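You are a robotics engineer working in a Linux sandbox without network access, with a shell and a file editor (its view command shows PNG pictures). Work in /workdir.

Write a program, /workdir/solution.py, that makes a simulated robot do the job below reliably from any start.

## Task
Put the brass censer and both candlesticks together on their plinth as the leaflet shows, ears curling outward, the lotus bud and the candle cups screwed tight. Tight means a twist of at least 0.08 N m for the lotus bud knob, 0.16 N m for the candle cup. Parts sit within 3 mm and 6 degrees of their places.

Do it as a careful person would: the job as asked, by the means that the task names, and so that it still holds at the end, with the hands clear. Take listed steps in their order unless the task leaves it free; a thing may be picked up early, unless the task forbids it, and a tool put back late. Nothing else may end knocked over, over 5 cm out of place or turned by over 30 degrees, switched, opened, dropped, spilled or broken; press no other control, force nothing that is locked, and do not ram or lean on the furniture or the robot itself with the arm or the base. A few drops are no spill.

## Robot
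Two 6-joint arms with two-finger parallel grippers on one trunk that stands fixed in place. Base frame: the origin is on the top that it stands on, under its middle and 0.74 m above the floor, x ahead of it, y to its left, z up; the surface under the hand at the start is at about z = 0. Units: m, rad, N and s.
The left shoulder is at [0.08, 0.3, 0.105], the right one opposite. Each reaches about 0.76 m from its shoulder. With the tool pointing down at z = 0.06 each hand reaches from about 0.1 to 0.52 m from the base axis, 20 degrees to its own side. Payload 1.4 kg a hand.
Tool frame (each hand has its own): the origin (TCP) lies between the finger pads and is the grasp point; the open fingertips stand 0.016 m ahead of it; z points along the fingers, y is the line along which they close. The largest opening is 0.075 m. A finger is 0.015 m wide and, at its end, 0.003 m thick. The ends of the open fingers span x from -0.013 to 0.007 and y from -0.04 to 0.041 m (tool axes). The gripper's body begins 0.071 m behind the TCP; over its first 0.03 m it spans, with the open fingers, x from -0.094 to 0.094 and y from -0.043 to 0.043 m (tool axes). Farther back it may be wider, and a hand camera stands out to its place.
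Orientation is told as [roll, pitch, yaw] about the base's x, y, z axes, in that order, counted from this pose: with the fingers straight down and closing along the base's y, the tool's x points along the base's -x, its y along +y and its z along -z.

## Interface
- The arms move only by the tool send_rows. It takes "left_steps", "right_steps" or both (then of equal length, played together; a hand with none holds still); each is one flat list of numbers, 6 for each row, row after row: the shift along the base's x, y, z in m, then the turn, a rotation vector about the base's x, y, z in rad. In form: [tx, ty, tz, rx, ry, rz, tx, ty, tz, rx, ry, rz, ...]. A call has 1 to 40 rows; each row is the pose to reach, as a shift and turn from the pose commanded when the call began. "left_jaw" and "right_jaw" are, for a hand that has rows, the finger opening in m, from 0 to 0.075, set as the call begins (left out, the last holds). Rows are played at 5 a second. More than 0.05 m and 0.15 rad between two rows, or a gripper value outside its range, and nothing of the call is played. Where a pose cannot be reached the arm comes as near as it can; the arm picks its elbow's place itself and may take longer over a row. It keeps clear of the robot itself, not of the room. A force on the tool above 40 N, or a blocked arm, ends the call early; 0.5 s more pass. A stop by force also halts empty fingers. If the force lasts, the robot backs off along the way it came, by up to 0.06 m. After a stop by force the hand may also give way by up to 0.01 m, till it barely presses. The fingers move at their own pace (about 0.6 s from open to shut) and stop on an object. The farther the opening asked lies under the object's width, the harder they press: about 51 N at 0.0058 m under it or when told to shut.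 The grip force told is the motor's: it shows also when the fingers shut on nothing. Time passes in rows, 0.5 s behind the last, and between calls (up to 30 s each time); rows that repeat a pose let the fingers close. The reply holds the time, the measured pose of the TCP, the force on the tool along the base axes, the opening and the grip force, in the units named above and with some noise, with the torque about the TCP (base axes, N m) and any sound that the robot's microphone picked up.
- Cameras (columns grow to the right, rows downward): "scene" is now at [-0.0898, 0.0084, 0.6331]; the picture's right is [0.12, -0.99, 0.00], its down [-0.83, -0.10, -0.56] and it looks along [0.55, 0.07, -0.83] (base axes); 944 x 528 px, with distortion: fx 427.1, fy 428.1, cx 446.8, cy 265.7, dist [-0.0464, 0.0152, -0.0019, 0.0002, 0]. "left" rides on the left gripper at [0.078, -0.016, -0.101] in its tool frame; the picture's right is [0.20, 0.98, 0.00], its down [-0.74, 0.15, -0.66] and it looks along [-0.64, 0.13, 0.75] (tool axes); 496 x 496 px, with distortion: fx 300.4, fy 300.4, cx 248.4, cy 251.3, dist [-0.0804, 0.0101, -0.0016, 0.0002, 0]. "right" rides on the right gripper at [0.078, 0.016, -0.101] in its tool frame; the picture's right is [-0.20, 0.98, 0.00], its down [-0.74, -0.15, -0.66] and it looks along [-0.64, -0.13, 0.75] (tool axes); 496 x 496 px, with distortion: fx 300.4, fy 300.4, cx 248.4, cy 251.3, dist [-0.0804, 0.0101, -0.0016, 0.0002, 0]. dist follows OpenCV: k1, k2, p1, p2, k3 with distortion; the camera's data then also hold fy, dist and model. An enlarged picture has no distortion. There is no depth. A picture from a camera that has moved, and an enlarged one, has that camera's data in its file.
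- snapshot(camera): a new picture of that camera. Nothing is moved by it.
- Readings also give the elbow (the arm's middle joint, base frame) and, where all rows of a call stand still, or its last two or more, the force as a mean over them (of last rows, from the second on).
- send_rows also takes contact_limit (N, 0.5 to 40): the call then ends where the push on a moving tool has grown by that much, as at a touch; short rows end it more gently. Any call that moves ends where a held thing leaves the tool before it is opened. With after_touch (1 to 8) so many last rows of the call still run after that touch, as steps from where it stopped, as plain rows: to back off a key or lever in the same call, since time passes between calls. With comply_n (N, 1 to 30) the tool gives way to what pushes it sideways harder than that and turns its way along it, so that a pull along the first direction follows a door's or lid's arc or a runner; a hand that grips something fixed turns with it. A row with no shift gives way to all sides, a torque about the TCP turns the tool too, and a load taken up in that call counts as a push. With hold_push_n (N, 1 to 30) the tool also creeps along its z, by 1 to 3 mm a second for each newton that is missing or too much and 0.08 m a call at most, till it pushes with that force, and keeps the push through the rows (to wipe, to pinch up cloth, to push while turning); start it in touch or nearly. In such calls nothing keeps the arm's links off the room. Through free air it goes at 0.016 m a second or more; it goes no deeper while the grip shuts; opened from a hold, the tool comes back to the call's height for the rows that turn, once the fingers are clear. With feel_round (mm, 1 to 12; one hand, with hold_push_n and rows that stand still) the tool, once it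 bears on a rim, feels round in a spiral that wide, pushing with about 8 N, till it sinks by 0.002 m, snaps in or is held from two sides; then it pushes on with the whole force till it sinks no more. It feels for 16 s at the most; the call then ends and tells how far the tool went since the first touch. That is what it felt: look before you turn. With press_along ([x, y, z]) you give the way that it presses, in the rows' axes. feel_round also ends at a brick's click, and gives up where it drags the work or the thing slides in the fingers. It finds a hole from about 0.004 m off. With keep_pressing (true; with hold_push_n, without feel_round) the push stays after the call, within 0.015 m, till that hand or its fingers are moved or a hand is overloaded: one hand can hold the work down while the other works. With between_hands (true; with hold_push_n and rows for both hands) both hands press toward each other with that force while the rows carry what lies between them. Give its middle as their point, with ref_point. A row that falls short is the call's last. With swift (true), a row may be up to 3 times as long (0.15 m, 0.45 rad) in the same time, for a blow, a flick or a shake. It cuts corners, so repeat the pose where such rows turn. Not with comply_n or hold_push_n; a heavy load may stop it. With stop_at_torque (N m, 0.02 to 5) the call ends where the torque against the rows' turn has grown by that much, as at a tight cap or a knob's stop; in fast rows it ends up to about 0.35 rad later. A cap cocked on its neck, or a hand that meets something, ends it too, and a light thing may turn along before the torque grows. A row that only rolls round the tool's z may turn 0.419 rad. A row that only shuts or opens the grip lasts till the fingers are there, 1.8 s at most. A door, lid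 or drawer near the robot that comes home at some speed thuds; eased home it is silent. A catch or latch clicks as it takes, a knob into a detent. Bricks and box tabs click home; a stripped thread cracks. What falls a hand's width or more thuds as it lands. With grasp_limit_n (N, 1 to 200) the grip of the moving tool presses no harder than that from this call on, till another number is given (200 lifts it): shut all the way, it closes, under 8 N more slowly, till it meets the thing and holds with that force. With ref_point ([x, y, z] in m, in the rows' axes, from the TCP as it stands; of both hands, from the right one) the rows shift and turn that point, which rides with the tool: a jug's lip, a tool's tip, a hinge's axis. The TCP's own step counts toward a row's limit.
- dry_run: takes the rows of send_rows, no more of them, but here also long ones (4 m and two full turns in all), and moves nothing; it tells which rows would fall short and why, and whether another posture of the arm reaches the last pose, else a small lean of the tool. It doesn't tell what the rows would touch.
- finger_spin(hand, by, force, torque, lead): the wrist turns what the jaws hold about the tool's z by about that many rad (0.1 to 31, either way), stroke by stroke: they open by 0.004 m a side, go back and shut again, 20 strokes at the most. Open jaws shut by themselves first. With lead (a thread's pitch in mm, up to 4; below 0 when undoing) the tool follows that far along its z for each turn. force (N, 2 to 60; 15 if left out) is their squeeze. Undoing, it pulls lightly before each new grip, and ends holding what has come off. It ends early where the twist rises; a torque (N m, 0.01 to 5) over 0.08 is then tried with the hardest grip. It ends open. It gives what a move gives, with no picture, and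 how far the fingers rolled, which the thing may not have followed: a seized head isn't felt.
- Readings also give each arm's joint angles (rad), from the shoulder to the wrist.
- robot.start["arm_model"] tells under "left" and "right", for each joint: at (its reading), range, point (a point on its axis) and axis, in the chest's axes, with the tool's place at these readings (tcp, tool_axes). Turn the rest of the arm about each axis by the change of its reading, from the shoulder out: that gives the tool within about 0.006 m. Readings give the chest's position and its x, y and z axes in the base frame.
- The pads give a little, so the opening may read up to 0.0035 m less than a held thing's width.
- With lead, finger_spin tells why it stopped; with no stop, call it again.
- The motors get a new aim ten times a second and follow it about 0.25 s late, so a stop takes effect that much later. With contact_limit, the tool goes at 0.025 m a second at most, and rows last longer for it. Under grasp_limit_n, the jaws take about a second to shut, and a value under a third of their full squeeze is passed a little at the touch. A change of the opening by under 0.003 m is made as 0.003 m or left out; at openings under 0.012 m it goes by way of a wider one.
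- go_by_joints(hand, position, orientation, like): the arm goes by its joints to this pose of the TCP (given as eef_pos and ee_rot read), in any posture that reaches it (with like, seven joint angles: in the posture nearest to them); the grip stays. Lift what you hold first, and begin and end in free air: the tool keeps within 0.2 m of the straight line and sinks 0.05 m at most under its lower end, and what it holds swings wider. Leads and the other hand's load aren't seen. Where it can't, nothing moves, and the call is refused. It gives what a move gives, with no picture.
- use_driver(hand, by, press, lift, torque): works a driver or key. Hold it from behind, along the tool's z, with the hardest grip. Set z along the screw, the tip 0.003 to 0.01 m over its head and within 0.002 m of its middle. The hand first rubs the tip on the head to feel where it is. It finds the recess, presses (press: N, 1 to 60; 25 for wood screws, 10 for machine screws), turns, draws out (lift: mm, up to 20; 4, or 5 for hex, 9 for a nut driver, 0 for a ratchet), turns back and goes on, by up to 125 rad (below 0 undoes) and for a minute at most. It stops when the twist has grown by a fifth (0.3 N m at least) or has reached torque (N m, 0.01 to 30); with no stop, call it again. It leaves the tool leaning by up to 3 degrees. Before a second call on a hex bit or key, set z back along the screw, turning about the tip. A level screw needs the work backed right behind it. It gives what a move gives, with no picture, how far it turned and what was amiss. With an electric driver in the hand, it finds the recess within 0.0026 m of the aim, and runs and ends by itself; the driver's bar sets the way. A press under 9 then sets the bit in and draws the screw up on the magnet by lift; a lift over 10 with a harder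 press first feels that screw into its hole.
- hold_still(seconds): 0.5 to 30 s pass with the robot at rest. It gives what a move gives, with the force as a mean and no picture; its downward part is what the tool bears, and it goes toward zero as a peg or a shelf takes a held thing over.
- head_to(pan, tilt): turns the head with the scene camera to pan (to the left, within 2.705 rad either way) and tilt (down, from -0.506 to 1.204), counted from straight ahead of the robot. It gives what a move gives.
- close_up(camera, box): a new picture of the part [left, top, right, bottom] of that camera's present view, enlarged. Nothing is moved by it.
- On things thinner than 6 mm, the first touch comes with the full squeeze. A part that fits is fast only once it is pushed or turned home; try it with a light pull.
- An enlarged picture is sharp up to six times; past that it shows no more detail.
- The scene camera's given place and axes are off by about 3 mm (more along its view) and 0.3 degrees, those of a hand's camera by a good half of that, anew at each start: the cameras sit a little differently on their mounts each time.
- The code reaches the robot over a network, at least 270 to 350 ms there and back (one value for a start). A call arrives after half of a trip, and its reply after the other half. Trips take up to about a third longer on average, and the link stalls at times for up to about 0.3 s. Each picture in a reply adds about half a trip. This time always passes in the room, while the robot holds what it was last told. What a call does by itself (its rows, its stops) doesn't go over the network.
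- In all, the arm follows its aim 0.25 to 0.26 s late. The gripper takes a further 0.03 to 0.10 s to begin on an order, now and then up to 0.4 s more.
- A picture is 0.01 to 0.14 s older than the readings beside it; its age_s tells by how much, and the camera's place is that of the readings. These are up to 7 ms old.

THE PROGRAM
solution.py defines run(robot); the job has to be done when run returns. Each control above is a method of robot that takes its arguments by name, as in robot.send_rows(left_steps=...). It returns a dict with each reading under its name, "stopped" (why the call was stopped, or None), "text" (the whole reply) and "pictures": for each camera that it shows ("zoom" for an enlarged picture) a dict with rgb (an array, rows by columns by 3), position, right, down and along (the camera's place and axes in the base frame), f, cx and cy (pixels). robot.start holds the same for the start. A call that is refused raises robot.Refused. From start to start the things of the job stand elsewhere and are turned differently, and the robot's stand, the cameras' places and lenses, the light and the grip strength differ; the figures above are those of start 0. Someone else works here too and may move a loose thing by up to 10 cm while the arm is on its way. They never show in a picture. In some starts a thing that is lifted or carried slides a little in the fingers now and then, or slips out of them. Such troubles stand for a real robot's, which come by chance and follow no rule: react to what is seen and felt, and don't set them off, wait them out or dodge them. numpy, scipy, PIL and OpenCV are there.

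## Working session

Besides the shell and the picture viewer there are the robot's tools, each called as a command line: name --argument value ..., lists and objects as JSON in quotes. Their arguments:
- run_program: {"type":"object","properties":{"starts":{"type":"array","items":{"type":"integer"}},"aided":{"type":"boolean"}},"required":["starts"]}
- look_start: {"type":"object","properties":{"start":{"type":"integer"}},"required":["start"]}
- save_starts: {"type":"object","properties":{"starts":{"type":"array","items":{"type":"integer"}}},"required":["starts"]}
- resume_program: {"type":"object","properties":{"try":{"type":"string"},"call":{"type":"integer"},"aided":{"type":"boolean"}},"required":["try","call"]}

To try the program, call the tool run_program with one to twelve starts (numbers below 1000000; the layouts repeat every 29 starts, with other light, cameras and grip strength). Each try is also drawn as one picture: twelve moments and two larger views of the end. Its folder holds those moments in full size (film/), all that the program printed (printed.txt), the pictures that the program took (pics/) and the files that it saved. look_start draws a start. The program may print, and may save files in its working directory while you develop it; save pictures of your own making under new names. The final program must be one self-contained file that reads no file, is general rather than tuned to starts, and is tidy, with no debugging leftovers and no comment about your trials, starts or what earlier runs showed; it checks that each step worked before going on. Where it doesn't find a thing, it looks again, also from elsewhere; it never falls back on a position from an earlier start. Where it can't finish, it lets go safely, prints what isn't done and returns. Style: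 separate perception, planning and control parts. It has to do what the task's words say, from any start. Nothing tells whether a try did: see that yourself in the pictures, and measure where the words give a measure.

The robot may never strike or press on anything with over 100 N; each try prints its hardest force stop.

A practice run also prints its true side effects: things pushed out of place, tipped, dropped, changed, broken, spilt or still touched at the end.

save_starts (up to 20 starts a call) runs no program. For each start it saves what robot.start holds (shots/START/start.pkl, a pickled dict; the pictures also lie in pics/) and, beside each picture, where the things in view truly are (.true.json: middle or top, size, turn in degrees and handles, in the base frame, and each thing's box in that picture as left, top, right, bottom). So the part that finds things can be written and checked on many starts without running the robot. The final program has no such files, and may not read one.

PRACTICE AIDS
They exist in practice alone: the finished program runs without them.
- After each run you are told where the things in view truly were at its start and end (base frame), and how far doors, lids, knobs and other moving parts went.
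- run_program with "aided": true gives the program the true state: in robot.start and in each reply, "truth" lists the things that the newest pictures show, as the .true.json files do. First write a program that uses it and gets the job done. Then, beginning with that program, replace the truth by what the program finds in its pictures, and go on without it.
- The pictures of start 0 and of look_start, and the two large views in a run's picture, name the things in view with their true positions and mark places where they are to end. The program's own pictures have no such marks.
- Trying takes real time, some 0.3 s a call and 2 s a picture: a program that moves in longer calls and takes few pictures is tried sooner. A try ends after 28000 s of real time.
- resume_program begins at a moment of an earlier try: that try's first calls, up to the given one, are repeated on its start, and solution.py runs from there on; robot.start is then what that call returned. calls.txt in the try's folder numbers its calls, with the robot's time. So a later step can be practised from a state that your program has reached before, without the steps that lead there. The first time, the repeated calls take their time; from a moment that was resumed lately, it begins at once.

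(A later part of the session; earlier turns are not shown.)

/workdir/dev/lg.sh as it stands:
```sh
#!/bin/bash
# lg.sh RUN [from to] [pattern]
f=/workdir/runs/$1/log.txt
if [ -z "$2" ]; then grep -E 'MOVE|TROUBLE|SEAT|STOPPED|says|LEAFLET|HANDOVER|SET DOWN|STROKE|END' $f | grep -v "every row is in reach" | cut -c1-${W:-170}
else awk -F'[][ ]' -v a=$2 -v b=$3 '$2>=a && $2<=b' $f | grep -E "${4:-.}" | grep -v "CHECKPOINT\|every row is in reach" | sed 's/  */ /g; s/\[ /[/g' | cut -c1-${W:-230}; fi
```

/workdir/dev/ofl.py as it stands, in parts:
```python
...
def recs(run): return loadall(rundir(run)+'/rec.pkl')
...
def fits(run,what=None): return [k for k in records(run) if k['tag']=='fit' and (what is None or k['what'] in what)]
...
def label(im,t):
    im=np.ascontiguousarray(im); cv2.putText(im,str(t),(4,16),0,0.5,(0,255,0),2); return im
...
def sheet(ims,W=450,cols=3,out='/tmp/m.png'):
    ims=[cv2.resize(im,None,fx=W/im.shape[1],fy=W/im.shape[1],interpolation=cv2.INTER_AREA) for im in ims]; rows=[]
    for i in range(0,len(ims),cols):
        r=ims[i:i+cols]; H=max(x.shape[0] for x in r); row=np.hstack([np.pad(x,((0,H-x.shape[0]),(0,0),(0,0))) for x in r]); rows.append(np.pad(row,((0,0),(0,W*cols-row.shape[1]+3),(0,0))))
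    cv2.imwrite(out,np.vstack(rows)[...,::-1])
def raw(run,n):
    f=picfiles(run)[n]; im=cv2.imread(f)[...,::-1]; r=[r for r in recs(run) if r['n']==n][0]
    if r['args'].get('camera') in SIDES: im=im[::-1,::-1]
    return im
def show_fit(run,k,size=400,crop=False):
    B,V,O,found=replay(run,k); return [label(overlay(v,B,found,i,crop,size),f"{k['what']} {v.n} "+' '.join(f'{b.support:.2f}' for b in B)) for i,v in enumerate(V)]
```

run_program --starts '[0,1,2,13]' --aided true

```text
start 0: the program ran to its end; ended at 1196 s after 738 calls; force stops 0; side effects: none; picture: runs/022_start0/film.png
truly, at the start (base frame, m): altar plinth middle [0.258, -0.02, 0.013], turned -12.0 degrees; censer stand middle [0.333, 0.228, 0.028], turned -26.0 degrees; censer bowl middle [0.136, 0.492, 0.038], turned 87.0 degrees; censer ear middle [0.241, -0.176, 0.048], turned -89.0 degrees; censer ear middle [0.286, -0.176, 0.048], turned -89.0 degrees; censer lid middle [0.286, -0.295, 0.022], turned 179.0 degrees; candlestick foot middle [0.364, 0.338, 0.074], turned -110.0 degrees; fluted stem middle [0.266, 0.534, 0.025], turned 1.0 degrees; drip pan middle [0.442, 0.466, 0.008], turned 101.0 degrees; candlestick foot middle [0.422, 0.123, 0.074], turned 23.0 degrees; drip pan middle [0.424, -0.419, 0.008], turned 66.0 degrees; plain neck middle [0.47, -0.305, 0.019], turned 178.0 degrees; lotus bud knob middle [0.526, -0.255, 0.013], turned 107.0 degrees; candle cup middle [0.182, 0.21, 0.017], turned 177.0 degrees; candle cup middle [0.419, -0.195, 0.017], turned -109.0 degrees; ear block middle [0.264, -0.166, 0.013], turned -89.0 degrees
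truly, at the end (base frame, m): altar plinth middle [0.259, -0.02, 0.013], turned -12.0 degrees; censer stand middle [0.258, -0.019, 0.048], turned -12.0 degrees; censer bowl middle [0.259, -0.019, 0.103], turned -13.0 degrees; censer ear middle [0.323, -0.034, 0.139], turned -13.0 degrees; censer ear middle [0.184, 0.003, 0.026], turned -132.0 degrees; censer lid middle [0.258, -0.018, 0.155], turned 102.0 degrees; candlestick foot middle [0.129, 0.008, 0.094], turned 151.0 degrees; fluted stem middle [0.13, 0.008, 0.081], turned -144.0 degrees; candlestick foot middle [0.387, -0.045, 0.094], turned -2.0 degrees; fluted stem middle [0.122, -0.369, 0.025], turned -11.0 degrees; drip pan middle [0.424, -0.419, 0.008], turned 66.0 degrees; plain neck middle [0.47, -0.305, 0.019], turned 178.0 degrees; lotus bud knob middle [0.258, -0.018, 0.188], turned -173.0 degrees; candle cup middle [0.182, 0.21, 0.017], turned 177.0 degrees; candle cup middle [0.419, -0.195, 0.017], turned -109.0 degrees
Stopped: no hand can get at the censer ear. Not done: censer ear not in place, fluted stem not in place, drip pan not in place, drip pan not in place, plain neck not in place, plain neck not in place, candle cup not in place, candle cup not in place.

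start 1: the program ran to its end; ended at 427 s after 307 calls; force stops 0; side effects: none; picture: runs/022_start1/film.png
truly, at the start (base frame, m): altar plinth middle [0.283, -0.154, 0.013], turned -76.0 degrees; censer stand middle [0.455, -0.142, 0.028], turned -59.0 degrees; censer bowl middle [0.249, 0.156, 0.038], turned 103.0 degrees; censer ear middle [0.267, -0.422, 0.048], turned -94.0 degrees; censer ear middle [0.312, -0.425, 0.048], turned -94.0 degrees; censer lid middle [0.142, -0.41, 0.022], turned -168.0 degrees; candlestick foot middle [0.444, 0.252, 0.074], turned 80.0 degrees; fluted stem middle [0.18, 0.286, 0.025], turned -172.0 degrees; drip pan middle [0.394, 0.129, 0.008], turned 65.0 degrees; plain neck middle [0.518, 0.143, 0.019], turned 166.0 degrees; candlestick foot middle [0.455, -0.249, 0.074], turned -95.0 degrees; fluted stem middle [0.161, -0.622, 0.025], turned 150.0 degrees; drip pan middle [0.42, -0.472, 0.008], turned -30.0 degrees; plain neck middle [0.328, -0.568, 0.019], turned 159.0 degrees; lotus bud knob middle [0.167, -0.512, 0.013], turned -56.0 degrees; candle cup middle [0.26, 0.266, 0.017], turned 31.0 degrees
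truly, at the end (base frame, m): altar plinth middle [0.283, -0.154, 0.013], turned -76.0 degrees; censer stand middle [0.282, -0.155, 0.048], turned -76.0 degrees; censer bowl middle [0.282, -0.155, 0.103], turned 102.0 degrees; censer ear middle [0.267, -0.422, 0.048], turned -94.0 degrees; censer ear middle [0.312, -0.425, 0.048], turned -94.0 degrees; candlestick foot middle [0.252, -0.026, 0.094], turned -26.0 degrees; drip pan middle [0.394, 0.129, 0.008], turned 65.0 degrees; plain neck middle [0.518, 0.143, 0.019], turned 166.0 degrees; candlestick foot middle [0.314, -0.283, 0.094], turned -97.0 degrees; fluted stem middle [0.161, -0.622, 0.025], turned 150.0 degrees; drip pan middle [0.42, -0.472, 0.008], turned -30.0 degrees; plain neck middle [0.328, -0.568, 0.019], turned 159.0 degrees; candle cup middle [0.329, -0.495, 0.017], turned 12.0 degrees; ear block middle [0.29, -0.413, 0.013], turned -94.0 degrees
Stopped: the right arm has no clear way. Not done: censer lid not in place, lotus bud not in place, censer ear not in place, censer ear not in place, fluted stem not in place, fluted stem not in place, drip pan not in place, drip pan not in place, plain neck not in place, plain neck not in place, candle cup not in place, candle cup not in place.

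start 2: the program ran to its end; ended at 1655 s after 1102 calls; force stops 0; side effects: none; picture: runs/022_start2/film.png
truly, at the start (base frame, m): altar plinth middle [0.321, 0.36, 0.013], turned 7.0 degrees; censer stand middle [0.318, 0.138, 0.028], turned 127.0 degrees; censer bowl middle [0.294, 0.562, 0.038], turned -7.0 degrees; censer ear middle [0.166, 0.056, 0.048], turned -92.0 degrees; censer ear middle [0.211, 0.054, 0.048], turned -92.0 degrees; censer lid middle [0.197, -0.166, 0.022], turned 82.0 degrees; candlestick foot middle [0.459, 0.669, 0.074], turned 95.0 degrees; fluted stem middle [0.139, 0.638, 0.025], turned 72.0 degrees; drip pan middle [0.511, 0.563, 0.008], turned -171.0 degrees; plain neck middle [0.125, 0.468, 0.019], turned -67.0 degrees; candlestick foot middle [0.462, 0.129, 0.074], turned -99.0 degrees; fluted stem middle [0.159, 0.134, 0.025], turned -6.0 degrees; drip pan middle [0.593, -0.068, 0.008], turned -56.0 degrees; plain neck middle [0.339, -0.08, 0.019], turned 103.0 degrees; lotus bud knob middle [0.426, 0.058, 0.013], turned -92.0 degrees; candle cup middle [0.203, 0.778, 0.017], turned 53.0 degrees
truly, at the end (base frame, m): altar plinth middle [0.321, 0.36, 0.013], turned 7.0 degrees; censer stand middle [0.322, 0.36, 0.048], turned -175.0 degrees; censer bowl middle [0.322, 0.36, 0.103], turned 2.0 degrees; censer ear middle [0.388, 0.362, 0.139], turned 2.0 degrees; censer ear middle [0.176, -0.04, 0.006], turned 146.0 degrees; censer lid middle [0.322, 0.361, 0.155], turned -32.0 degrees; candlestick foot middle [0.451, 0.375, 0.094], turned 50.0 degrees; fluted stem middle [0.139, 0.638, 0.025], turned 72.0 degrees; drip pan middle [0.511, 0.563, 0.008], turned -171.0 degrees; candlestick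 foot middle [0.191, 0.345, 0.094], turned -76.0 degrees; fluted stem middle [0.159, 0.134, 0.025], turned -6.0 degrees; drip pan middle [0.593, -0.068, 0.008], turned -56.0 degrees; plain neck middle [0.339, -0.08, 0.019], turned 103.0 degrees; lotus bud knob middle [0.322, 0.361, 0.188], turned -13.0 degrees; candle cup middle [0.423, -0.108, 0.017], turned 116.0 degrees
Stopped: the censer ear does not go into its seat. Not done: censer ear not in place, fluted stem not in place, fluted stem not in place, drip pan not in place, drip pan not in place, plain neck not in place, plain neck not in place, candle cup not in place, candle cup not in place.

start 13: the program ran to its end; ended at 636 s after 416 calls; force stops 0; side effects: none; picture: runs/022_start13/film.png
truly, at the start (base frame, m): altar plinth middle [0.3, -0.053, 0.013], turned 76.0 degrees; censer stand middle [0.465, -0.11, 0.028], turned 23.0 degrees; censer bowl middle [0.218, 0.271, 0.038], turned -8.0 degrees; censer ear middle [0.252, -0.297, 0.048], turned -91.0 degrees; censer ear middle [0.297, -0.298, 0.048], turned -91.0 degrees; censer lid middle [0.573, -0.348, 0.022], turned 28.0 degrees; candlestick foot middle [0.612, 0.319, 0.074], turned -20.0 degrees; drip pan middle [0.415, 0.256, 0.008], turned 55.0 degrees; plain neck middle [0.325, 0.244, 0.019], turned 117.0 degrees; candlestick foot middle [0.369, -0.292, 0.074], turned 91.0 degrees; drip pan middle [0.46, -0.241, 0.008], turned -95.0 degrees; plain neck middle [0.109, -0.172, 0.019], turned -44.0 degrees; lotus bud knob middle [0.166, -0.303, 0.012], turned -122.0 degrees; candle cup middle [0.41, 0.382, 0.017], turned -29.0 degrees; candle cup middle [0.134, -0.524, 0.017], turned 40.0 degrees; ear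 block middle [0.275, -0.287, 0.013], turned -91.0 degrees
truly, at the end (base frame, m): altar plinth middle [0.3, -0.053, 0.013], turned 76.0 degrees; censer stand middle [0.299, -0.053, 0.048], turned 76.0 degrees; censer bowl middle [0.299, -0.053, 0.103], turned -106.0 degrees; censer ear middle [0.252, -0.297, 0.048], turned -91.0 degrees; censer ear middle [0.297, -0.298, 0.048], turned -91.0 degrees; censer lid middle [0.298, -0.054, 0.155], turned 87.0 degrees; candlestick foot middle [0.331, 0.076, 0.094], turned -77.0 degrees; drip pan middle [0.415, 0.256, 0.008], turned 55.0 degrees; plain neck middle [0.325, 0.244, 0.019], turned 117.0 degrees; candlestick foot middle [0.268, -0.18, 0.094], turned 166.0 degrees; fluted stem middle [0.209, -0.396, 0.025], turned 81.0 degrees; drip pan middle [0.46, -0.241, 0.008], turned -95.0 degrees; plain neck middle [0.109, -0.172, 0.019], turned -44.0 degrees; lotus bud knob middle [0.166, -0.303, 0.012], turned -122.0 degrees; candle cup middle [0.41, 0.382, 0.017], turned -29.0 degrees; candle cup middle [0.134, -0.524, 0.017], turned 40.0 degrees
Stopped: the left arm was stopped: out of reach. Not done: lotus bud not in place, censer ear not in place, censer ear not in place, fluted stem not in place, fluted stem not in place, drip pan not in place, drip pan not in place, plain neck not in place, plain neck not in place, candle cup not in place, candle cup not in place.
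```

```bash
cd /workdir; for r in 0 1 13; do echo == $r; W=130 dev/lg.sh 022_start$r | grep -v "LEAFLET\|STROKE" | sed 's/  */ /g; s/\[ /[/g; s/(True, array(//' | awk '!/SEAT lotus/' | cut -c1-150 | uniq | head -42; done
```

```text
== 0
[146 254s] MOVE censer stand [0.335 0.229 0. ] left 0 23 0.4 [0.259, -0.02 , 0.02 ]))
[180 301s] SEAT censer stand [2.4 0. 0.1] 0.1
[180 301s] MOVE candlestick foot [0.366 0.34 0. ] left 1 8 1.4 [0.131, 0.005, 0.02 ]))
[219 350s] SEAT candlestick foot [0.4 0.4 0.2] 0.2
[219 350s] MOVE candlestick foot [0.425 0.124 0. ] left 0 38 1.6 [0.388, -0.047, 0.02 ]))
[350 508s] SEAT candlestick foot [0.6 0.3 0.1] 0.1
[350 508s] MOVE censer bowl [0.138 0.493 0. ] left 0 15 0.8 [0.26 , -0.02 , 0.066]))
[382 554s] SEAT censer bowl [3. 0.1 0.8] 0.4
[382 554s] MOVE censer lid [0.287 -0.296 0. ] left 0 45 0.5 [0.262, -0.019, 0.134]))
[414 594s] SEAT censer lid [0.5 -0.1 0.6] 0.6
[414 594s] MOVE lotus bud [0.521 -0.237 0.011] right 0 52 1.4 [0.259, -0.019, 0.168]))
[552 924s] send_rows STOPPED stopped in row 4 (right hand): the torque grew by the amount asked; the commanded pose is now the mea
[556 931s] send_rows STOPPED stopped in row 3 (right hand): the torque grew by the amount asked; the commanded pose is now the mea
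[567 954s] MOVE censer ear [0.241 -0.163 0.005] right 4 60 2.8 [0.31 , -0.029, 0.095]))
[600 998s] SEAT censer ear [0.8 0.4 2.5] 2.5
[600 998s] MOVE censer ear [0.285 -0.161 0.005] left 4 52 3.4 [0.208, -0.006, 0.095]))
[656 1088s] SEAT censer ear [0.5 -0. 1.2] 0.6
[656 1088s] MOVE fluted stem [0.268 0.535 0. ] left 0 38 1.0 [0.129, 0.005, 0.056]))
[677 1119s] TROUBLE things have been moved
[680 1119s] TROUBLE things have been moved
[716 1166s] SEAT fluted stem [0.4 -0.5 0.2] 0.2
[716 1166s] TROUBLE no hand can get at the censer ear
[728 1185s] TROUBLE no hand can get at the censer ear
[738 1195s] TROUBLE no hand can get at the censer ear
[738 1195s] END ['censer ear not in place', 'fluted stem not in place', 'drip pan not in place', 'drip pan not in place', 'plain n
== 1
[101 155s] MOVE censer stand [0.456 -0.142 0. ] right 0 23 0.3 [0.283, -0.155, 0.02 ]))
[134 195s] SEAT censer stand [1.7 0.1 1.5] 0.2
[134 195s] MOVE candlestick foot [0.446 0.252 0. ] left 1 8 1.4 [0.251, -0.027, 0.02 ]))
[164 240s] SEAT candlestick foot [1.9 -0.3 0.2] 0.2
[164 240s] MOVE candlestick foot [0.457 -0.25 0. ] right 0 30 1.6 [0.314, -0.283, 0.02 ]))
[196 285s] SEAT candlestick foot [1.2 0.4 0. ] 0.0
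[196 285s] MOVE censer bowl [0.25 0.156 0. ] right 0 23 1.0 [0.281, -0.156, 0.066]))
[225 325s] SEAT censer bowl [0.9 -0. 1.1] 0.4
[225 325s] MOVE censer lid [0.142 -0.41 0. ] right 0 30 0.6 [0.282, -0.155, 0.134]))
[225 325s] TROUBLE the right arm has no clear way
[225 325s] MOVE censer lid [0.142 -0.41 0. ] right 0 30 0.6 [0.282, -0.155, 0.134]))
[225 325s] TROUBLE the right arm has no clear way
[237 346s] MOVE censer lid [0.142 -0.41 0. ] right 0 30 0.6 [0.282, -0.155, 0.134]))
[237 346s] TROUBLE the right arm has no clear way
[247 357s] MOVE censer lid [0.142 -0.41 0. ] right 0 30 0.6 [0.282, -0.155, 0.134]))
[247 357s] TROUBLE the right arm has no clear way
[257 369s] MOVE censer lid [0.142 -0.41 0. ] right 0 30 0.6 [0.282, -0.155, 0.134]))
[257 369s] TROUBLE the right arm has no clear way
[267 380s] MOVE censer lid [0.142 -0.41 0. ] right 0 30 0.6 [0.282, -0.155, 0.134]))
[267 380s] TROUBLE the right arm has no clear way
[277 392s] MOVE censer lid [0.142 -0.41 0. ] right 0 30 0.6 [0.282, -0.155, 0.134]))
[277 392s] TROUBLE the right arm has no clear way
[287 403s] MOVE censer lid [0.142 -0.41 0. ] right 0 30 0.6 [0.282, -0.155, 0.134]))
[287 403s] TROUBLE the right arm has no clear way
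[297 415s] MOVE censer lid [0.142 -0.41 0. ] right 0 30 0.6 [0.282, -0.155, 0.134]))
[297 415s] TROUBLE the right arm has no clear way
[307 426s] MOVE censer lid [0.142 -0.41 0. ] right 0 30 0.6 [0.282, -0.155, 0.134]))
[307 426s] TROUBLE the right arm has no clear way
[307 426s] END ['censer lid not in place', 'lotus bud not in place', 'censer ear not in place', 'censer ear not in place', 'fluted
== 13
[113 177s] MOVE censer stand [0.465 -0.111 0. ] right 0 23 0.3 [0.299, -0.053, 0.02 ]))
[144 218s] SEAT censer stand [1.5 -0.1 0.1] 0.1
[144 218s] MOVE candlestick foot [0.369 -0.293 0. ] right 1 0 1.3 [0.268, -0.181, 0.02 ]))
[183 266s] SEAT candlestick foot [0.2 0.3 0. ] 0.0
[183 266s] MOVE candlestick foot [0.613 0.319 0. ] left 0 38 1.7 [0.331, 0.075, 0.02 ]))
[219 315s] SEAT candlestick foot [2.2 -0. 0.7] 0.7
[219 315s] MOVE censer bowl [0.218 0.27 0. ] left 0 23 1.2 [0.298, -0.054, 0.066]))
[225 323s] TROUBLE the censer bowl is not where it was
[230 331s] MOVE censer bowl [0.221 0.206 -0. ] left 0 23 1.2 [0.298, -0.054, 0.066]))
[276 389s] SEAT censer bowl [1. -0. 0.9] 0.8
[276 389s] MOVE censer lid [0.573 -0.348 0. ] right 0 30 0.3 [0.3 , -0.052, 0.134]))
[307 434s] SEAT censer lid [0.8 0.1 0.8] 0.8
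[307 434s] MOVE lotus bud [0.178 -0.319 0.01 ] left 0 30 3.4 (False, array([0.17, 0.04, 0. ]))
[308 442s] TROUBLE the left arm has no clear way
[308 442s] MOVE lotus bud [0.178 -0.319 0.01 ] left 0 30 3.4 (False, array([0.17, 0.04, 0. ]))
[308 442s] TROUBLE the left arm has no clear way
[318 456s] MOVE lotus bud [0.178 -0.319 0.01 ] left 0 30 3.4 (False, array([0.17, 0.04, 0. ]))
[318 456s] TROUBLE the left arm has no clear way
[328 468s] MOVE lotus bud [0.178 -0.319 0.01 ] left 0 30 3.4 (False, array([0.17, 0.04, 0. ]))
[328 468s] TROUBLE the left arm has no clear way
[338 481s] MOVE lotus bud [0.178 -0.319 0.01 ] left 0 30 3.4 (False, array([0.17, 0.04, 0. ]))
[338 481s] TROUBLE the left arm has no clear way
[348 494s] MOVE lotus bud [0.178 -0.319 0.01 ] left 0 30 3.4 (False, array([0.17, 0.04, 0. ]))
[352 508s] send_rows says None ["left hand out of reach, approached as far as the arm can: row 5 (row 5: the arm would meet the ro
[353 509s] TROUBLE the left arm was stopped: out of reach
[365 529s] MOVE lotus bud [0.178 -0.319 0.01 ] left 0 30 3.4 (False, array([0.17, 0.04, 0. ]))
[365 529s] TROUBLE the left arm has no clear way
[375 542s] MOVE lotus bud [0.178 -0.319 0.01 ] left 0 30 3.4 (False, array([0.17, 0.04, 0. ]))
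[379 555s] send_rows says None ["left hand out of reach, approached as far as the arm can: row 5 (row 5: the arm would meet the ro
[380 556s] TROUBLE the left arm was stopped: out of reach
[393 577s] MOVE lotus bud [0.178 -0.319 0.01 ] left 0 30 3.4 (False, array([0.17, 0.04, 0. ]))
[397 590s] send_rows says None ["left hand out of reach, approached as far as the arm can: row 5 (row 5: the arm would meet the ro
[398 591s] TROUBLE the left arm was stopped: out of reach
[410 612s] MOVE lotus bud [0.178 -0.319 0.01 ] left 0 30 3.4 (False, array([0.17, 0.04, 0. ]))
[414 626s] send_rows says None ["left hand out of reach, approached as far as the arm can: row 5 (row 5: the arm would meet the ro
[415 627s] TROUBLE the left arm was stopped: out of reach
[416 636s] END ['lotus bud not in place', 'censer ear not in place', 'censer ear not in place', 'fluted stem not in place', 'flute
```

```bash
cd /workdir && cat > dev/sl.sh <<'EOF'
#!/bin/bash
# short log: sl.sh RUN from to [pattern]
W=400 /workdir/dev/lg.sh $1 $2 $3 "${4:-.}" | grep -v "scan \|settle" | sed 's/ [0-9]*s\]/]/; s/\. / /g; s/\.\]/]/g; s/-0 /0 /g; s/-0\]/0]/g; s/(True, array(//' | cut -c1-${W:-175}
EOF
chmod +x dev/sl.sh; dev/sl.sh 022_start0 600 682; cat > /tmp/a5.py <<'EOF'
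exec(open('/workdir/dev/ofl.py').read())
run='022_start0'
for r in recs(run):
    if 630<r['n']<682 and r['reply'].get('truth') and r['npic']:
        print(r['n'],[(t['centre']) for t in r['reply']['truth'] if 'ear' in t['name'] and t['centre'][1]>-0.02],end='; ')
EOF
python3 /tmp/a5.py | sed 's/ //g'
```

```text
[600] inspect r ear [0.4 -0.9 0.4 0.1 2.5 -1.2] 0.79 101:0.73,117:0.84 ERR[0.7 -0.2 -1.6] | stack [0.1 -0.1 -0.1 0 -0.1 -0.5] 0.78 113:0.75,110:0.82 cam[0.3 -0.9 -0.4]
[600] inspect r ear [0.1 -1.2 0.8 0 2.7 -1.3] 0.78 101:0.73,115:0.83 ERR[0.6 -0.4 -1.2] | stack [0.1 0 0 0 0 -0.3] 0.79 112:0.76,107:0.82 cam[0.2 -0.8 -0.2]
[600] SEAT censer ear [0.8 0.4 2.5] 2.5
[600] MOVE censer ear [0.285 -0.161 0.005] left 4 52 3.4 [0.208, -0.006, 0.095]))
[607] locate r ear [-0.1 1.9 -0.3 -0.6 0.6 0.1] 0.83 105:0.83 ERR[-0.3 -0.7 -0.9] cam[0 -0.3 0.3]
[610] at grasp [-1.4 -0.7 2 0.3 0.2 -0.2]
[611] shut 0.0125 51.3
[612] lifted [-0.4 -0.9 1 -0.3 0.2 0 ] 0.0125
[614] grip r ear [2.8 1.5 0.7 0.7 -2.8 1.3] 0.46 94:0.46 ERR[-8.2 -1.5 -2.3] cam[0 0 0]
[614] grip r ear [3.1 1.6 0.7 0.7 -2.7 1.3] 0.49 94:0.49 ERR[-7.8 -1.4 -2.3] cam[0 0 0]
[614] grip r ear [-1.6 1.8 -0.1 0.7 2 0.6] 0.48 98:0.48 ERR[-7.9 -1.2 -2.8] cam[0 0 0]
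[614] grip r ear [5.7 1.1 0.8 0.4 -4.3 1.3] 0.41 90:0.41 ERR[-7.6 -1.6 -1.3] cam[0 0 0]
[614] grip r ear [-1 3 0.2 1.6 2.3 1 ] 0.56 105:0.56 ERR[-5.7 -0.7 -1.9] cam[0 0 0]
[614] grip r ear [0.1 -0.2 2.6 0.2 -1 2.2] 0.38 13:0.11,98:0.41 ERR[-11.9 -2.2 0.6] cam[-1.5 -0.1 -0.7]
[614] grip r ear [-5.4 0 5 -0.4 3.3 1.1] 0.41 106:0.41 ERR[-11.9 -2.2 -3 ] cam[0 0 0]
[614] grip r ear [-1.8 1.8 5 0.7 2.5 0.9] 0.48 100:0.48 ERR[-7.6 -1.2 -2.7] cam[0 0 0]
[614] grip r ear [-0.8 -0.1 4.9 -0.3 -2.1 0.7] 0.41 107:0.41 ERR[-12.6 -2.4 -2.4] cam[0 0 0]
[614] grip r ear [-0.7 3.1 5.3 1.9 0.7 0.9] 0.56 109:0.56 ERR[-6.5 -0.7 -2.3] cam[0 0 0]
[614] grip r ear [1.5 -0.3 -0.9 0.7 -0.5 1.3] 0.26 19:0.23,133:0.26 ERR[-10.4 -3.1 -8.2] cam[0 -1.1 0.2]
[614] grip r ear [-0.2 1.2 -0.2 0.8 -0.3 0.3] 0.24 136:0.24 ERR[-9.5 -1.9 -13.3] cam[0 0 0]
[614] grip r ear [-4.9 1.8 5 0.6 0.5 0.6] 0.37 128:0.37 ERR[-12.3 -1.1 -7.9] cam[0 0 0]
[614] grip r ear [-2.3 0.4 1.3 0.7 1.9 0.7] 0.25 17:0.15,132:0.27 ERR[-11.3 -2.6 -11.9] cam[-0.2 -0.5 0 ]
[614] grip r ear [-0.4 2.6 5.9 1.1 -1.5 -0.5] 0.46 132:0.46 ERR[-8.1 -0.3 -7.2] cam[0 0 0]
[614] grip r ear [-2.1 0.6 0.2 -0.2 0.4 0.3] 0.27 25:0.23,136:0.27 ERR[-13.7 -1.9 -12.2] cam[-0.6 0.3 -0.4]
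[614] centre left [0 1.2 11.8]
[620] grip r ear [0 2.3 1.8 3.3 -3 0.4] 0.64 119:0.64 ERR[0.7 6.3 1.4] | stack [-0.3 0.3 0 0 0 -0.2] 0.58 80:0.45,160:0.64 cam[-0.7 -0.2 -0.1]
[620] grip r ear [-0.1 1.4 0.8 5.2 -3.3 -0.4] 0.66 117:0.66 ERR[0.4 4.2 0.3] | stack [-0.3 0.3 0 0 0 -0.2] 0.58 78:0.45,159:0.64 cam[-0.7 -0.1 0 ]
[628] grip r ear [2.4 2.9 5.2 3.1 -1.5 1 ] 0.50 15:0.10,45:0.63 ERR[1.2 4.3 6.5] | stack [0.4 -1.6 0 0 0 0.2] 0.80 27:0.71,103:0.83 cam[0 0.3 0.8]
[628] grip r ear [1.3 3.3 5.5 2.3 -0.8 0.7] 0.49 15:0.11,50:0.61 ERR[0.6 5.3 7 ] | stack [-0.3 -1.5 0 0 0 0 ] 0.78 29:0.68,97:0.81 cam[-0.7 0.3 0.5]
[628] grip r ear [0.4 -3.6 2.1 -2.6 -2.3 1.3] 0.46 25:0.26,84:0.52 ERR[-2 0.4 3 ] | stack [-1.5 -1.8 -0.1 0 0 -1.1] 0.66 39:0.39,87:0.78 cam[-2.3 0.1 0.1]
[628] grip r ear [0.4 -1.3 3.6 -2.1 0.8 0.2] 0.44 24:0.10,36:0.66 ERR[1.2 5.4 5.9] | stack [0.2 -1.4 0 0 0 0.3] 0.79 31:0.70,100:0.82 cam[-0.1 0.3 0.6]
[628] grip r ear [-1.2 -2.7 2.6 -2.8 -0.6 3.5] 0.48 29:0.35,103:0.51 ERR[-3.5 -0.4 3.9] | stack [-2.1 -1.3 -0.1 0 0.1 -1.2] 0.63 41:0.37,89:0.76 cam[-3.2 0.7 -0.3]
[628] grip r ear [2 1.6 6.2 0.5 -2.9 1.4] 0.52 29:0.28,39:0.71 ERR[1.1 7.6 7.7] | stack [0.8 -1.4 0 0 0 0.1] 0.82 36:0.81,102:0.82 cam[0.3 0.4 0.6]
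[628] grip r ear [3.9 1.7 -0.5 7.2 -3.9 0.3] 0.57 14:0.13,51:0.69 ERR[0.9 0.2 -5 ] | stack [0.6 -1.7 0 0 0 0.1] 0.80 31:0.73,95:0.83 cam[0.3 0.1 0.6]
[628] grip r ear [0.8 -5 5.5 -3.3 -1.7 1.5] 0.47 22:0.30,70:0.53 ERR[-1.2 -0.4 1.4] | stack [-1.1 -2 -0.1 0 0 -1.1] 0.70 38:0.50,88:0.79 cam[-2.1 0.2 0.2]
[628] grip r ear [2 -3.3 2.1 1.4 -2.2 -0.1] 0.45 25:0.23,47:0.56 ERR[0.5 1.1 -1.8] | stack [-0.2 -1.5 0 0 0 0 ] 0.78 32:0.64,89:0.84 cam[-0.6 0.2 0.3]
[628] grip r ear [0.1 -7.6 5.4 -9.3 -0.3 2 ] 0.53 31:0.49,99:0.55 ERR[-1.6 -0.8 -0.8] | stack [-0.4 -1.6 0 0 0.1 -0.8] 0.70 39:0.52,97:0.77 cam[-1.1 0.7 0.4]
[628] grip r ear [1.6 -1.3 0.9 1.2 -2.8 0.7] 0.36 34:0.07,57:0.53 ERR[0.6 4.4 -2.9] | stack [-0.2 -1.7 0 0 0 -0.2] 0.80 31:0.65,82:0.86 cam[-0.6 0.1 0.4]
[628] grip r ear [3.2 -1 3 3.4 -2.8 -0.4] 0.61 10:0.51,58:0.63 ERR[1 0.4 -6 ] | stack [0.1 -2.1 0 0 0 0.3] 0.78 33:0.65,91:0.83 cam[-0.2 -0.6 0.3]
[628] grip r ear [3.2 -2.8 4.9 -2.4 -1.7 1.6] 0.52 24:0.29,72:0.60 ERR[1.1 1.1 -4 ] | stack [0.7 -1.7 0 0 0.1 0.3] 0.79 33:0.72,105:0.81 cam[0.4 0.3 0.7]
[628] grip r ear [2 -2.4 2.7 1.4 -1.5 -1 ] 0.44 30:0.22,59:0.56 ERR[1 2.1 -6 ] | stack [0 -1.5 0 0 0 0.1] 0.79 30:0.65,87:0.84 cam[-0.3 0.4 0.7]
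[628] grip r ear [0.3 -7 10.3 -9.2 0.1 2.6] 0.54 31:0.48,98:0.56 ERR[-1.4 -0.4 -0.8] | stack [-0.8 -1.9 -0.1 0 0 -0.8] 0.68 42:0.50,93:0.76 cam[-1.6 0.4 0.2]
[628] grip r ear [1.4 -1.5 5.1 3.1 -2.5 1.2] 0.35 34:0.06,53:0.53 ERR[0.7 2.8 -4.1] | stack [-0.1 -1.7 0 0 0 -0.1] 0.77 33:0.57,83:0.85 cam[-0.5 0.2 0.5]
[628] miss [10.4 9.3 -15.9 6.4 -3.6 0 ] 0.0122
[635] grip r ear [3.1 7.3 -2 9.9 -2.1 -0.2] 0.63 10:0.13,69:0.70 ERR[2.7 -0.3 -9.6] | stack [0.4 0.3 0 0 0 -0.4] 0.75 42:0.65,131:0.78 cam[0.3 -0.1 0.2]
[635] grip r ear [2.5 3.9 -2 9.8 -2.7 -0.3] 0.75 71:0.75 ERR[1.7 -3.6 -9.8] | stack [0.2 0.3 0 0 0 -0.3] 0.73 48:0.55,131:0.79 cam[0.1 0.2 0.3]
[635] miss [4.6 4.7 -1.6 10.1 -3.2 0.4] 0.0122
[642] grip r ear [1.7 12.8 4.5 14.4 -2.7 -1.8] 0.62 24:0.19,72:0.76 ERR[0.7 -2.5 -5.7] | stack [0.1 0.1 0 0 0 0.2] 0.79 38:0.66,146:0.82 cam[0.4 0.2 0.4]
[642] grip r ear [1.2 9.6 4.2 13 -3 -1.6] 0.65 16:0.09,71:0.78 ERR[0.1 -4.6 -6 ] | stack [-0.1 0.1 0 0 0 0.2] 0.77 37:0.57,143:0.82 cam[-0.1 0.2 0.3]
[642] miss [0.8 10.4 5.4 13.1 -2.8 -1.7] 0.0122
[649] grip r ear [2 9.8 3.5 12.3 -2.2 -1.1] 0.72 13:0.09,91:0.81 ERR[-0.2 -4.4 -2.5] | stack [0 0.3 0 0 0 0.9] 0.73 47:0.66,137:0.76 cam[0.1 -0.5 0.3]
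[649] grip r ear [1.8 3.2 3.6 8.6 -2.4 -1.3] 0.79 90:0.79 ERR[-0.6 -8.3 -2.1] | stack [0 0.4 0 0 0 0.8] 0.73 52:0.64,144:0.76 cam[0.2 -0.6 0.3]
[649] miss [1.8 3.2 4.8 8.7 -2.5 -2.3] 0.0122
[650] down 15 [0.3 1 -0.5 0.5 0 0 ]
[651] home [-3.1 2.5 -8.4 1.2 1 0.2] [1.3, -0.1, -0.2]
[656] inspect r ear [-0.2 -0.4 0 0.6 0.2 1.2] 0.41 87:0.41 | stack [0.3 -0.3 0 0 0 0.2] 0.68 83:0.56,91:0.78 cam[0.7 0.4 -0.2]
[656] inspect r ear [-1.1 0.4 -1.7 0.6 1.4 -0.2] 0.42 88:0.42 | stack [0.2 -0.4 0 0 0 0.2] 0.67 88:0.54,89:0.80 cam[0.5 0.2 -0.2]
[656] SEAT censer ear [0.5 0 1.2] 0.6
[656] MOVE fluted stem [0.268 0.535 0 ] left 0 38 1.0 [0.129, 0.005, 0.056]))
[663] locate stem [-2.5 0.4 0.2 0 0 0.6] 0.86 194:0.86 ERR[-0.7 1.2 0.2] cam[0.3 -0.1 -1.2]
[667] at grasp [0.1 -0.3 -0.1 -0.3 0.3 -0.1]
[668] shut 0.0231 51.5
[669] lifted [0.6 0.9 -0.3 0.4 -0.1 -0.1] 0.0231
[671] grip stem [-0.5 -0.3 0.4 -0.5 -0.8 0.1] 0.85 171:0.85 ERR[-0.7 0.5 -0.4] cam[0 0 0]
[671] centre left [-1.2 1.1 6.9]
[675] blob scene [0.177 -0.013 0.02 ] 0.024 None
[676] blob scene [0.21 0.027 0.02 ] 0.014 None
[677] TROUBLE things have been moved
[679] blob scene [0.177 -0.013 0.02 ] 0.024 ('censer ear', array([0.2137, 0.0347, 0.0248]), 0.84, 69)
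[680] TROUBLE things have been moved
634[[0.196,-0.004,0.167],[0.233,0.1,0.013]];635[[0.196,-0.004,0.167],[0.233,0.1,0.013]];641[[0.194,0.001,0.17],[0.233,0.1,0.013]];642[[0.194,0.001,0.17],[0.233,0.1,0.013]];648[[0.196,0.001,0.166],[0.233,0.1,0.013]];649[[0.196,0.001,0.166],[0.233,0.1,0.013]];655[[0.184,0.003,0.026],[0.233,0.1,0.013]];656[[0.184,0.003,0.026],[0.233,0.1,0.013]];659[[0.184,0.003,0.026],[0.233,0.1,0.013]];660[[0.233,0.1,0.013]];662[[0.233,0.1,0.013]];663[[0.233,0.1,0.013]];670[[0.233,0.1,0.013]];671[[0.233,0.1,0.013]];674[[0.184,0.003,0.026]];675[[0.184,0.003,0.026]];676[[0.184,0.003,0.026]];677[[0.184,0.003,0.026]];678[[0.184,0.003,0.026]];679[[0.184,0.003,0.026]];680[[0.184,0.003,0.026]];681[[0.184,0.003,0.026]];
```

```bash
cd /workdir && cat > /tmp/a6.py <<'EOF'
exec(open('/workdir/dev/ofl.py').read())
run='022_start0'
ims=[label(raw(run,n).copy(),n) for n in (607,613,614,620,627,628,635,649)]
sheet(ims,380,4)
EOF
python3 /tmp/a6.py
```

```text
(no output)
```

View /tmp/m.png

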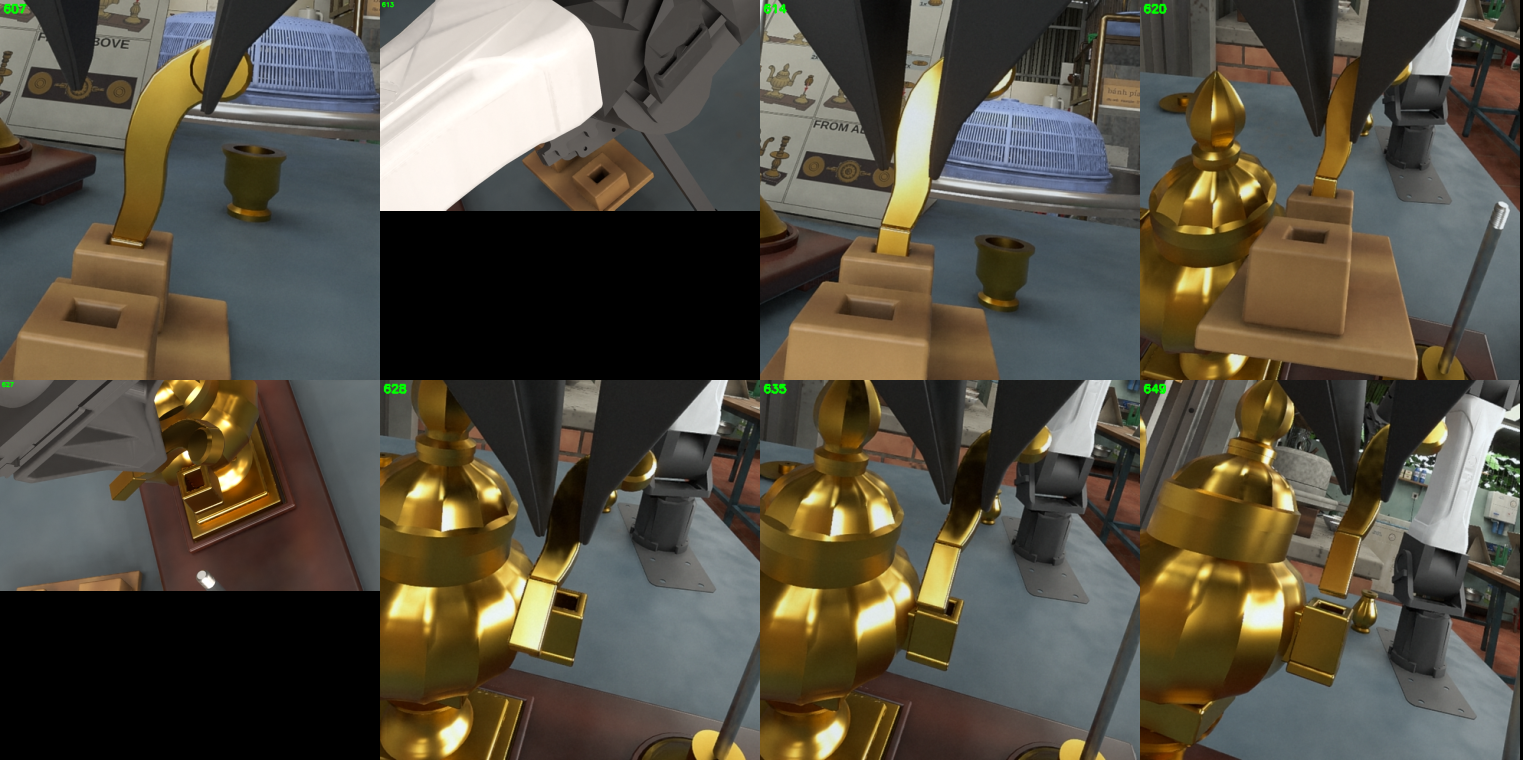

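```bash
cd /workdir && cat > /tmp/a5.py <<'EOF'
exec(open('/workdir/dev/ofl.py').read())
for run,a,b in (('022_start0',570,622),('022_start2',0,2000)):
    last=None
    for r in recs(run):
        if a<r['n']<b and r['reply'].get('truth') and r['npic']:
            t=[t for t in r['reply']['truth'] if 'block' in t['name']]
            if t and (x:={k:v for k,v in t[0].items() if k in('centre','yaw','size','tilt')})!=last: print(run,r['n'],x); last=x
EOF
python3 /tmp/a5.py;  W=130 dev/lg.sh 022_start2 | grep -v "LEAFLET\|STROKE" | sed 's/  */ /g; s/\[ /[/g; s/(True, array(//' | awk '!/SEAT lotus/' | cut -c1-130 | uniq | tail -n +9 | head -42
```

```text
022_start0 572 {'centre': [0.264, -0.166, 0.013], 'size': [0.056, 0.075, 0.026], 'yaw': -89.0, 'tilt': 0}
022_start0 579 {'centre': [0.264, -0.164, 0.013], 'size': [0.056, 0.075, 0.026], 'yaw': -85.0, 'tilt': 0}
022_start0 613 {'centre': [0.27, -0.166, 0.044], 'size': [0.056, 0.075, 0.026], 'yaw': -82.0, 'tilt': 1}
022_start0 616 {'centre': [0.227, -0.139, 0.152], 'size': [0.056, 0.075, 0.026], 'yaw': -98.0, 'tilt': 10}
022_start0 619 {'centre': [0.208, 0.026, 0.16], 'size': [0.056, 0.075, 0.026], 'yaw': 171.0, 'tilt': 23}
022_start2 29 {'centre': [0.189, 0.065, 0.013], 'size': [0.056, 0.075, 0.026], 'yaw': -92.0, 'tilt': 0}
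022_start2 667 {'centre': [0.188, 0.066, 0.013], 'size': [0.056, 0.075, 0.026], 'yaw': -93.0, 'tilt': 0}
022_start2 718 {'centre': [0.187, 0.068, 0.013], 'size': [0.056, 0.075, 0.026], 'yaw': -92.0, 'tilt': 0}
[388 521s] MOVE censer bowl [0.296 0.564 0. ] left 0 15 0.8 [0.321, 0.361, 0.066]))
[425 563s] SEAT censer bowl [0.5 0.2 0.4] 0.3
[425 563s] MOVE censer lid [0.197 -0.166 0. ] left 0 30 0.3 [0.32 , 0.36 , 0.134]))
[457 607s] SEAT censer lid [0.4 0. 0.3] 0.3
[457 607s] MOVE lotus bud [0.424 0.039 0.011] left 0 52 1.7 [0.321, 0.36 , 0.168]))
[615 974s] send_rows STOPPED stopped in row 3 (left hand): the torque grew by the amount asked; the commanded pose is now the meas
[623 996s] send_rows STOPPED stopped in row 2 (left hand): the torque grew by the amount asked; the commanded pose is now the meas
[639 1053s] send_rows STOPPED stopped in row 2 (left hand): the torque grew by the amount asked; the commanded pose is now the mea
[643 1060s] send_rows STOPPED stopped in row 3 (left hand): the torque grew by the amount asked; the commanded pose is now the mea
[654 1081s] MOVE censer ear [0.166 0.07 0.004] left 1 23 0.8 [0.373, 0.367, 0.095]))
[701 1140s] SEAT censer ear [1.4 0.2 1.7] 1.7
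[701 1140s] MOVE censer ear [0.21 0.069 0.004] left 2 23 0.3 [0.269, 0.358, 0.095]))
[715 1165s] HANDOVER 3.1 0 [0.359 0.062 0.342]
[733 1199s] HANDOVER 1.7 2 [0.423 -0.088 0.247]
[832 1327s] TROUBLE the left arm cannot follow its way
[833 1329s] HANDOVER 2.7 0 [0.235 0.058 0.291]
[849 1361s] HANDOVER 1.7 2 [0.334 -0.038 0.241]
[950 1480s] TROUBLE the censer ear does not go into its seat
[1085 1625s] TROUBLE the censer ear does not go into its seat
[1086 1626s] SET DOWN [0.21 -0.06 0. ]
[1102 1655s] END ['censer ear not in place', 'fluted stem not in place', 'fluted stem not in place', 'drip pan not in place', 'dri
```

```bash
cd /workdir && W=150 dev/sl.sh 022_start2 701 832 | sed 's/| stack.* \(0\.[0-9]*\) [0-9]*:.*cam/|\1 cam/' | awk '{k=$1 $2; if(k==p){n++; if(n>1) next} else n=0; p=k; print}' | head -48
```

```text
[701] inspect r ear [0.7 -1.1 0.2 0.3 1.6 -0.4] 0.80 76:0.84,70:0.77 ERR[0.9 0.2 -1.5] |0.77 cam[0.1 0.2 -
[701] inspect r ear [-0.9 -2.2 1.1 -0.7 3.5 -0.4] 0.81 76:0.85,71:0.76 ERR[0.6 -0.2 -1.1] |0.77 cam[-0.1 0.
[701] SEAT censer ear [1.4 0.2 1.7] 1.7
[701] MOVE censer ear [0.21 0.069 0.004] left 2 23 0.3 [0.269, 0.358, 0.095]))
[708] locate r ear [0 0.8 0.3 -0.5 0.4 -2.1] 0.76 156:0.76,163:0.75 ERR[0.1 0.5 -1.7] cam[-0.9 -0.5 -1 ]
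[711] at grasp [0.5 0.1 0.1 0 -0.1 -0.2]
[712] shut 0.0092 58.9
[713] lifted [-1 1.1 -1.2 0.3 0.4 0 ] 0.0092
[715] grip r ear [0.7 0.6 1.2 1.1 0.2 -1.3] 0.79 121:0.79,177:0.79 ERR[-0.8 -0.7 0 ] cam[-0.6 0.4 0.3]
[715] centre left [-2.5 0.5 7.9]
[715] HANDOVER 3.1 0 [0.359 0.062 0.342]
[720] grip r ear [1.8 -1.9 -0.6 -0.7 0.2 0.5] 0.79 127:0.84,174:0.75 ERR[0.7 -0.1 -0.1] cam[0 -1.5 -0.2]
[723] offered r ear [0.2 -0.1 0.1 -0.1 0 0.1] 0.75 112:0.82,185:0.71 ERR[0.9 -1.2 -1 ] cam[-0.4 0.2 -0.3]
[725] at grasp [-0.6 -0.1 -0.8 -0.2 0 -0.2]
[726] shut 0.0075 59.0
[733] grip r ear [-0.4 -3.8 3.3 -2.3 0 -2.5] 0.78 77:0.81,83:0.75 ERR[1.3 -1.5 0.3] cam[0.5 -1.2 0.1]
[733] HANDOVER 1.7 2 [0.423 -0.088 0.247]
[736] grip r ear [3.5 0.8 1.4 0.9 -3.9 3.8] 0.84 39:0.78,75:0.88 ERR[-0.1 0 0.1] cam[-0.1 0 -0.2]
[739] offered r ear [0.3 -0.1 -0.8 0 -0.1 -0.3] 0.78 40:0.77,101:0.79 ERR[0.3 0 -0.7] cam[-0.1 -1.1 0.5]
[741] at grasp [0.3 0.6 -0.3 0.1 0 -0.3]
[742] shut 0.0094 59.6
[749] grip r ear [-1.2 -0.1 -1.2 -0.3 -0.1 -2.1] 0.88 102:0.87,100:0.88 ERR[0.4 -0.4 -1.6] cam[0 -0.2 -0.1]
[753] blob scene [0.167 0.073 0.02 ] 0.011 None
[757] grip r ear [-2.7 -3 -1 -1.7 1.8 -0.6] 0.81 33:0.80,13:0.84 ERR[-1.2 -1.3 2.2] |0.81 cam[-0.1 
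[762] grip r ear [2.1 -0.4 -0.6 0.7 -0.4 -1 ] 0.79 17:0.79 ERR[-0.2 -1.4 0.9] |0.80 cam[0.9 -0.1 -0.5
[762] miss [2.7 -0.1 1.3 0.5 -0.3 -0.6] 0.0092
[767] grip r ear [-0.3 0.2 -0.6 0.6 1 0.2] 0.79 19:0.79 ERR[-1.3 -1.5 1 ] |0.80 cam[0.5 -0.1 -0.3]
[767] miss [-0.8 0.6 1.1 -0.2 1.6 1 ] 0.0092
[771] grip r ear [-2.1 0 -1.1 0.4 2 -0.4] 0.76 15:0.76 ERR[-0.9 -1.1 0 ] |0.80 cam[0.2 -0.1 -0.1]
[771] miss [-1.2 -0.2 2.1 -0.1 1.1 -0.6] 0.0092
[774] grip r ear [-1.8 0 0.2 0.1 1.7 -0.1] 0.75 17:0.75 ERR[-2.3 -1.8 0.8] |0.80 cam[0.3 0.1 0 ]
[774] miss [-2.1 0.5 3.8 0 1.9 -0.1] 0.0092
[775] down 15 [0 0.7 5.3 0.5 -0.9 0 ]
[783] grip r ear [-5.1 -0.1 -1.1 0.1 4.2 -0.6] 0.81 14:0.81 ERR[-3.7 -1.8 -0.6] |0.81 cam[0.2 0.2 0.1]
[783] miss [-3.2 0.3 0.2 -0.1 2.8 -0.4] 0.0092
[788] grip r ear [-3.9 0.2 1.7 -0.3 2.3 0 ] 0.66 15:0.66 ERR[-5.8 -1.6 0.9] |0.82 cam[-0.5 0.1 0.3]
[788] grip r ear [-3.3 0.3 2.1 -0.1 1.6 0.7] 0.66 18:0.51,12:0.89 ERR[-5.7 -1.8 1.2] |0.82 cam[-0.1 0.6 
[788] miss [-4.2 0.1 3.7 -0.4 2.3 0 ] 0.0092
[791] grip r ear [-0.1 1.1 -0.2 0.6 0.5 2.1] 0.66 17:0.53,11:0.88 ERR[-6.8 -0.9 0.5] |0.81 cam[0.4 -0.2 0 ]
[791] grip r ear [5 0.7 0.8 0.5 -3 1.4] 0.64 16:0.45,13:0.87 ERR[-4.3 -1 0.7] |0.81 cam[0.1 -0.2 -0.1]
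[791] miss [0.3 -0.3 3.7 -0.3 0.5 1.3] 0.0092
[792] down 15 [-1.3 -1.3 8.5 0.6 -1.2 0.4]
[801] grip r ear [-2.1 1.5 -1.1 1.2 2.2 0.6] 0.53 27:0.46,10:0.72 ERR[-7.7 -0.8 -0.6] |0.81 cam[0.4 0.5 
[801] grip r ear [0.9 1.1 -3.3 1 1.4 -0.4] 0.52 18:0.52 ERR[-5.3 -0.8 -2.9] |0.82 cam[0.2 0.1 -0.1]
[801] miss [20.4 5.4 13.8 2.2 -17.5 2.3] 0.0092
[808] grip r ear [2.5 -1.5 -1.6 0 -0.6 0.2] 0.74 21:0.74 ERR[3.6 -0.4 2.9] |0.81 cam[1 -0.7 -0.1]
[808] grip r ear [3.5 -1 -3.1 -0.1 -0.5 -0.3] 0.76 20:0.76 ERR[4.7 0.2 1.5] |0.81 cam[0.3 -0.5 0.1]
[808] miss [8.3 0 2.7 0.3 -1.8 0.1] 0.0092
```

```bash
cd /workdir && cat > /tmp/a6.py <<'EOF'
exec(open('/workdir/dev/ofl.py').read())
run='022_start2'; ims=[]
K=[k for k in fits(run,('grip','offered')) if 715<k['n']<790]; seen=set()
for k in K:
    if k['n'] in seen: continue
    seen.add(k['n'])
print(sorted(seen))
for n in sorted(seen)[-5:][:4]:
    k=[k for k in K if k['n']==n][0]; ims+=show_fit(run,k,400)
sheet(ims,380,4)
EOF
python3 /tmp/a6.py
```

```text
[720, 723, 733, 736, 739, 749, 757, 762, 767, 771, 774, 783, 788]
```

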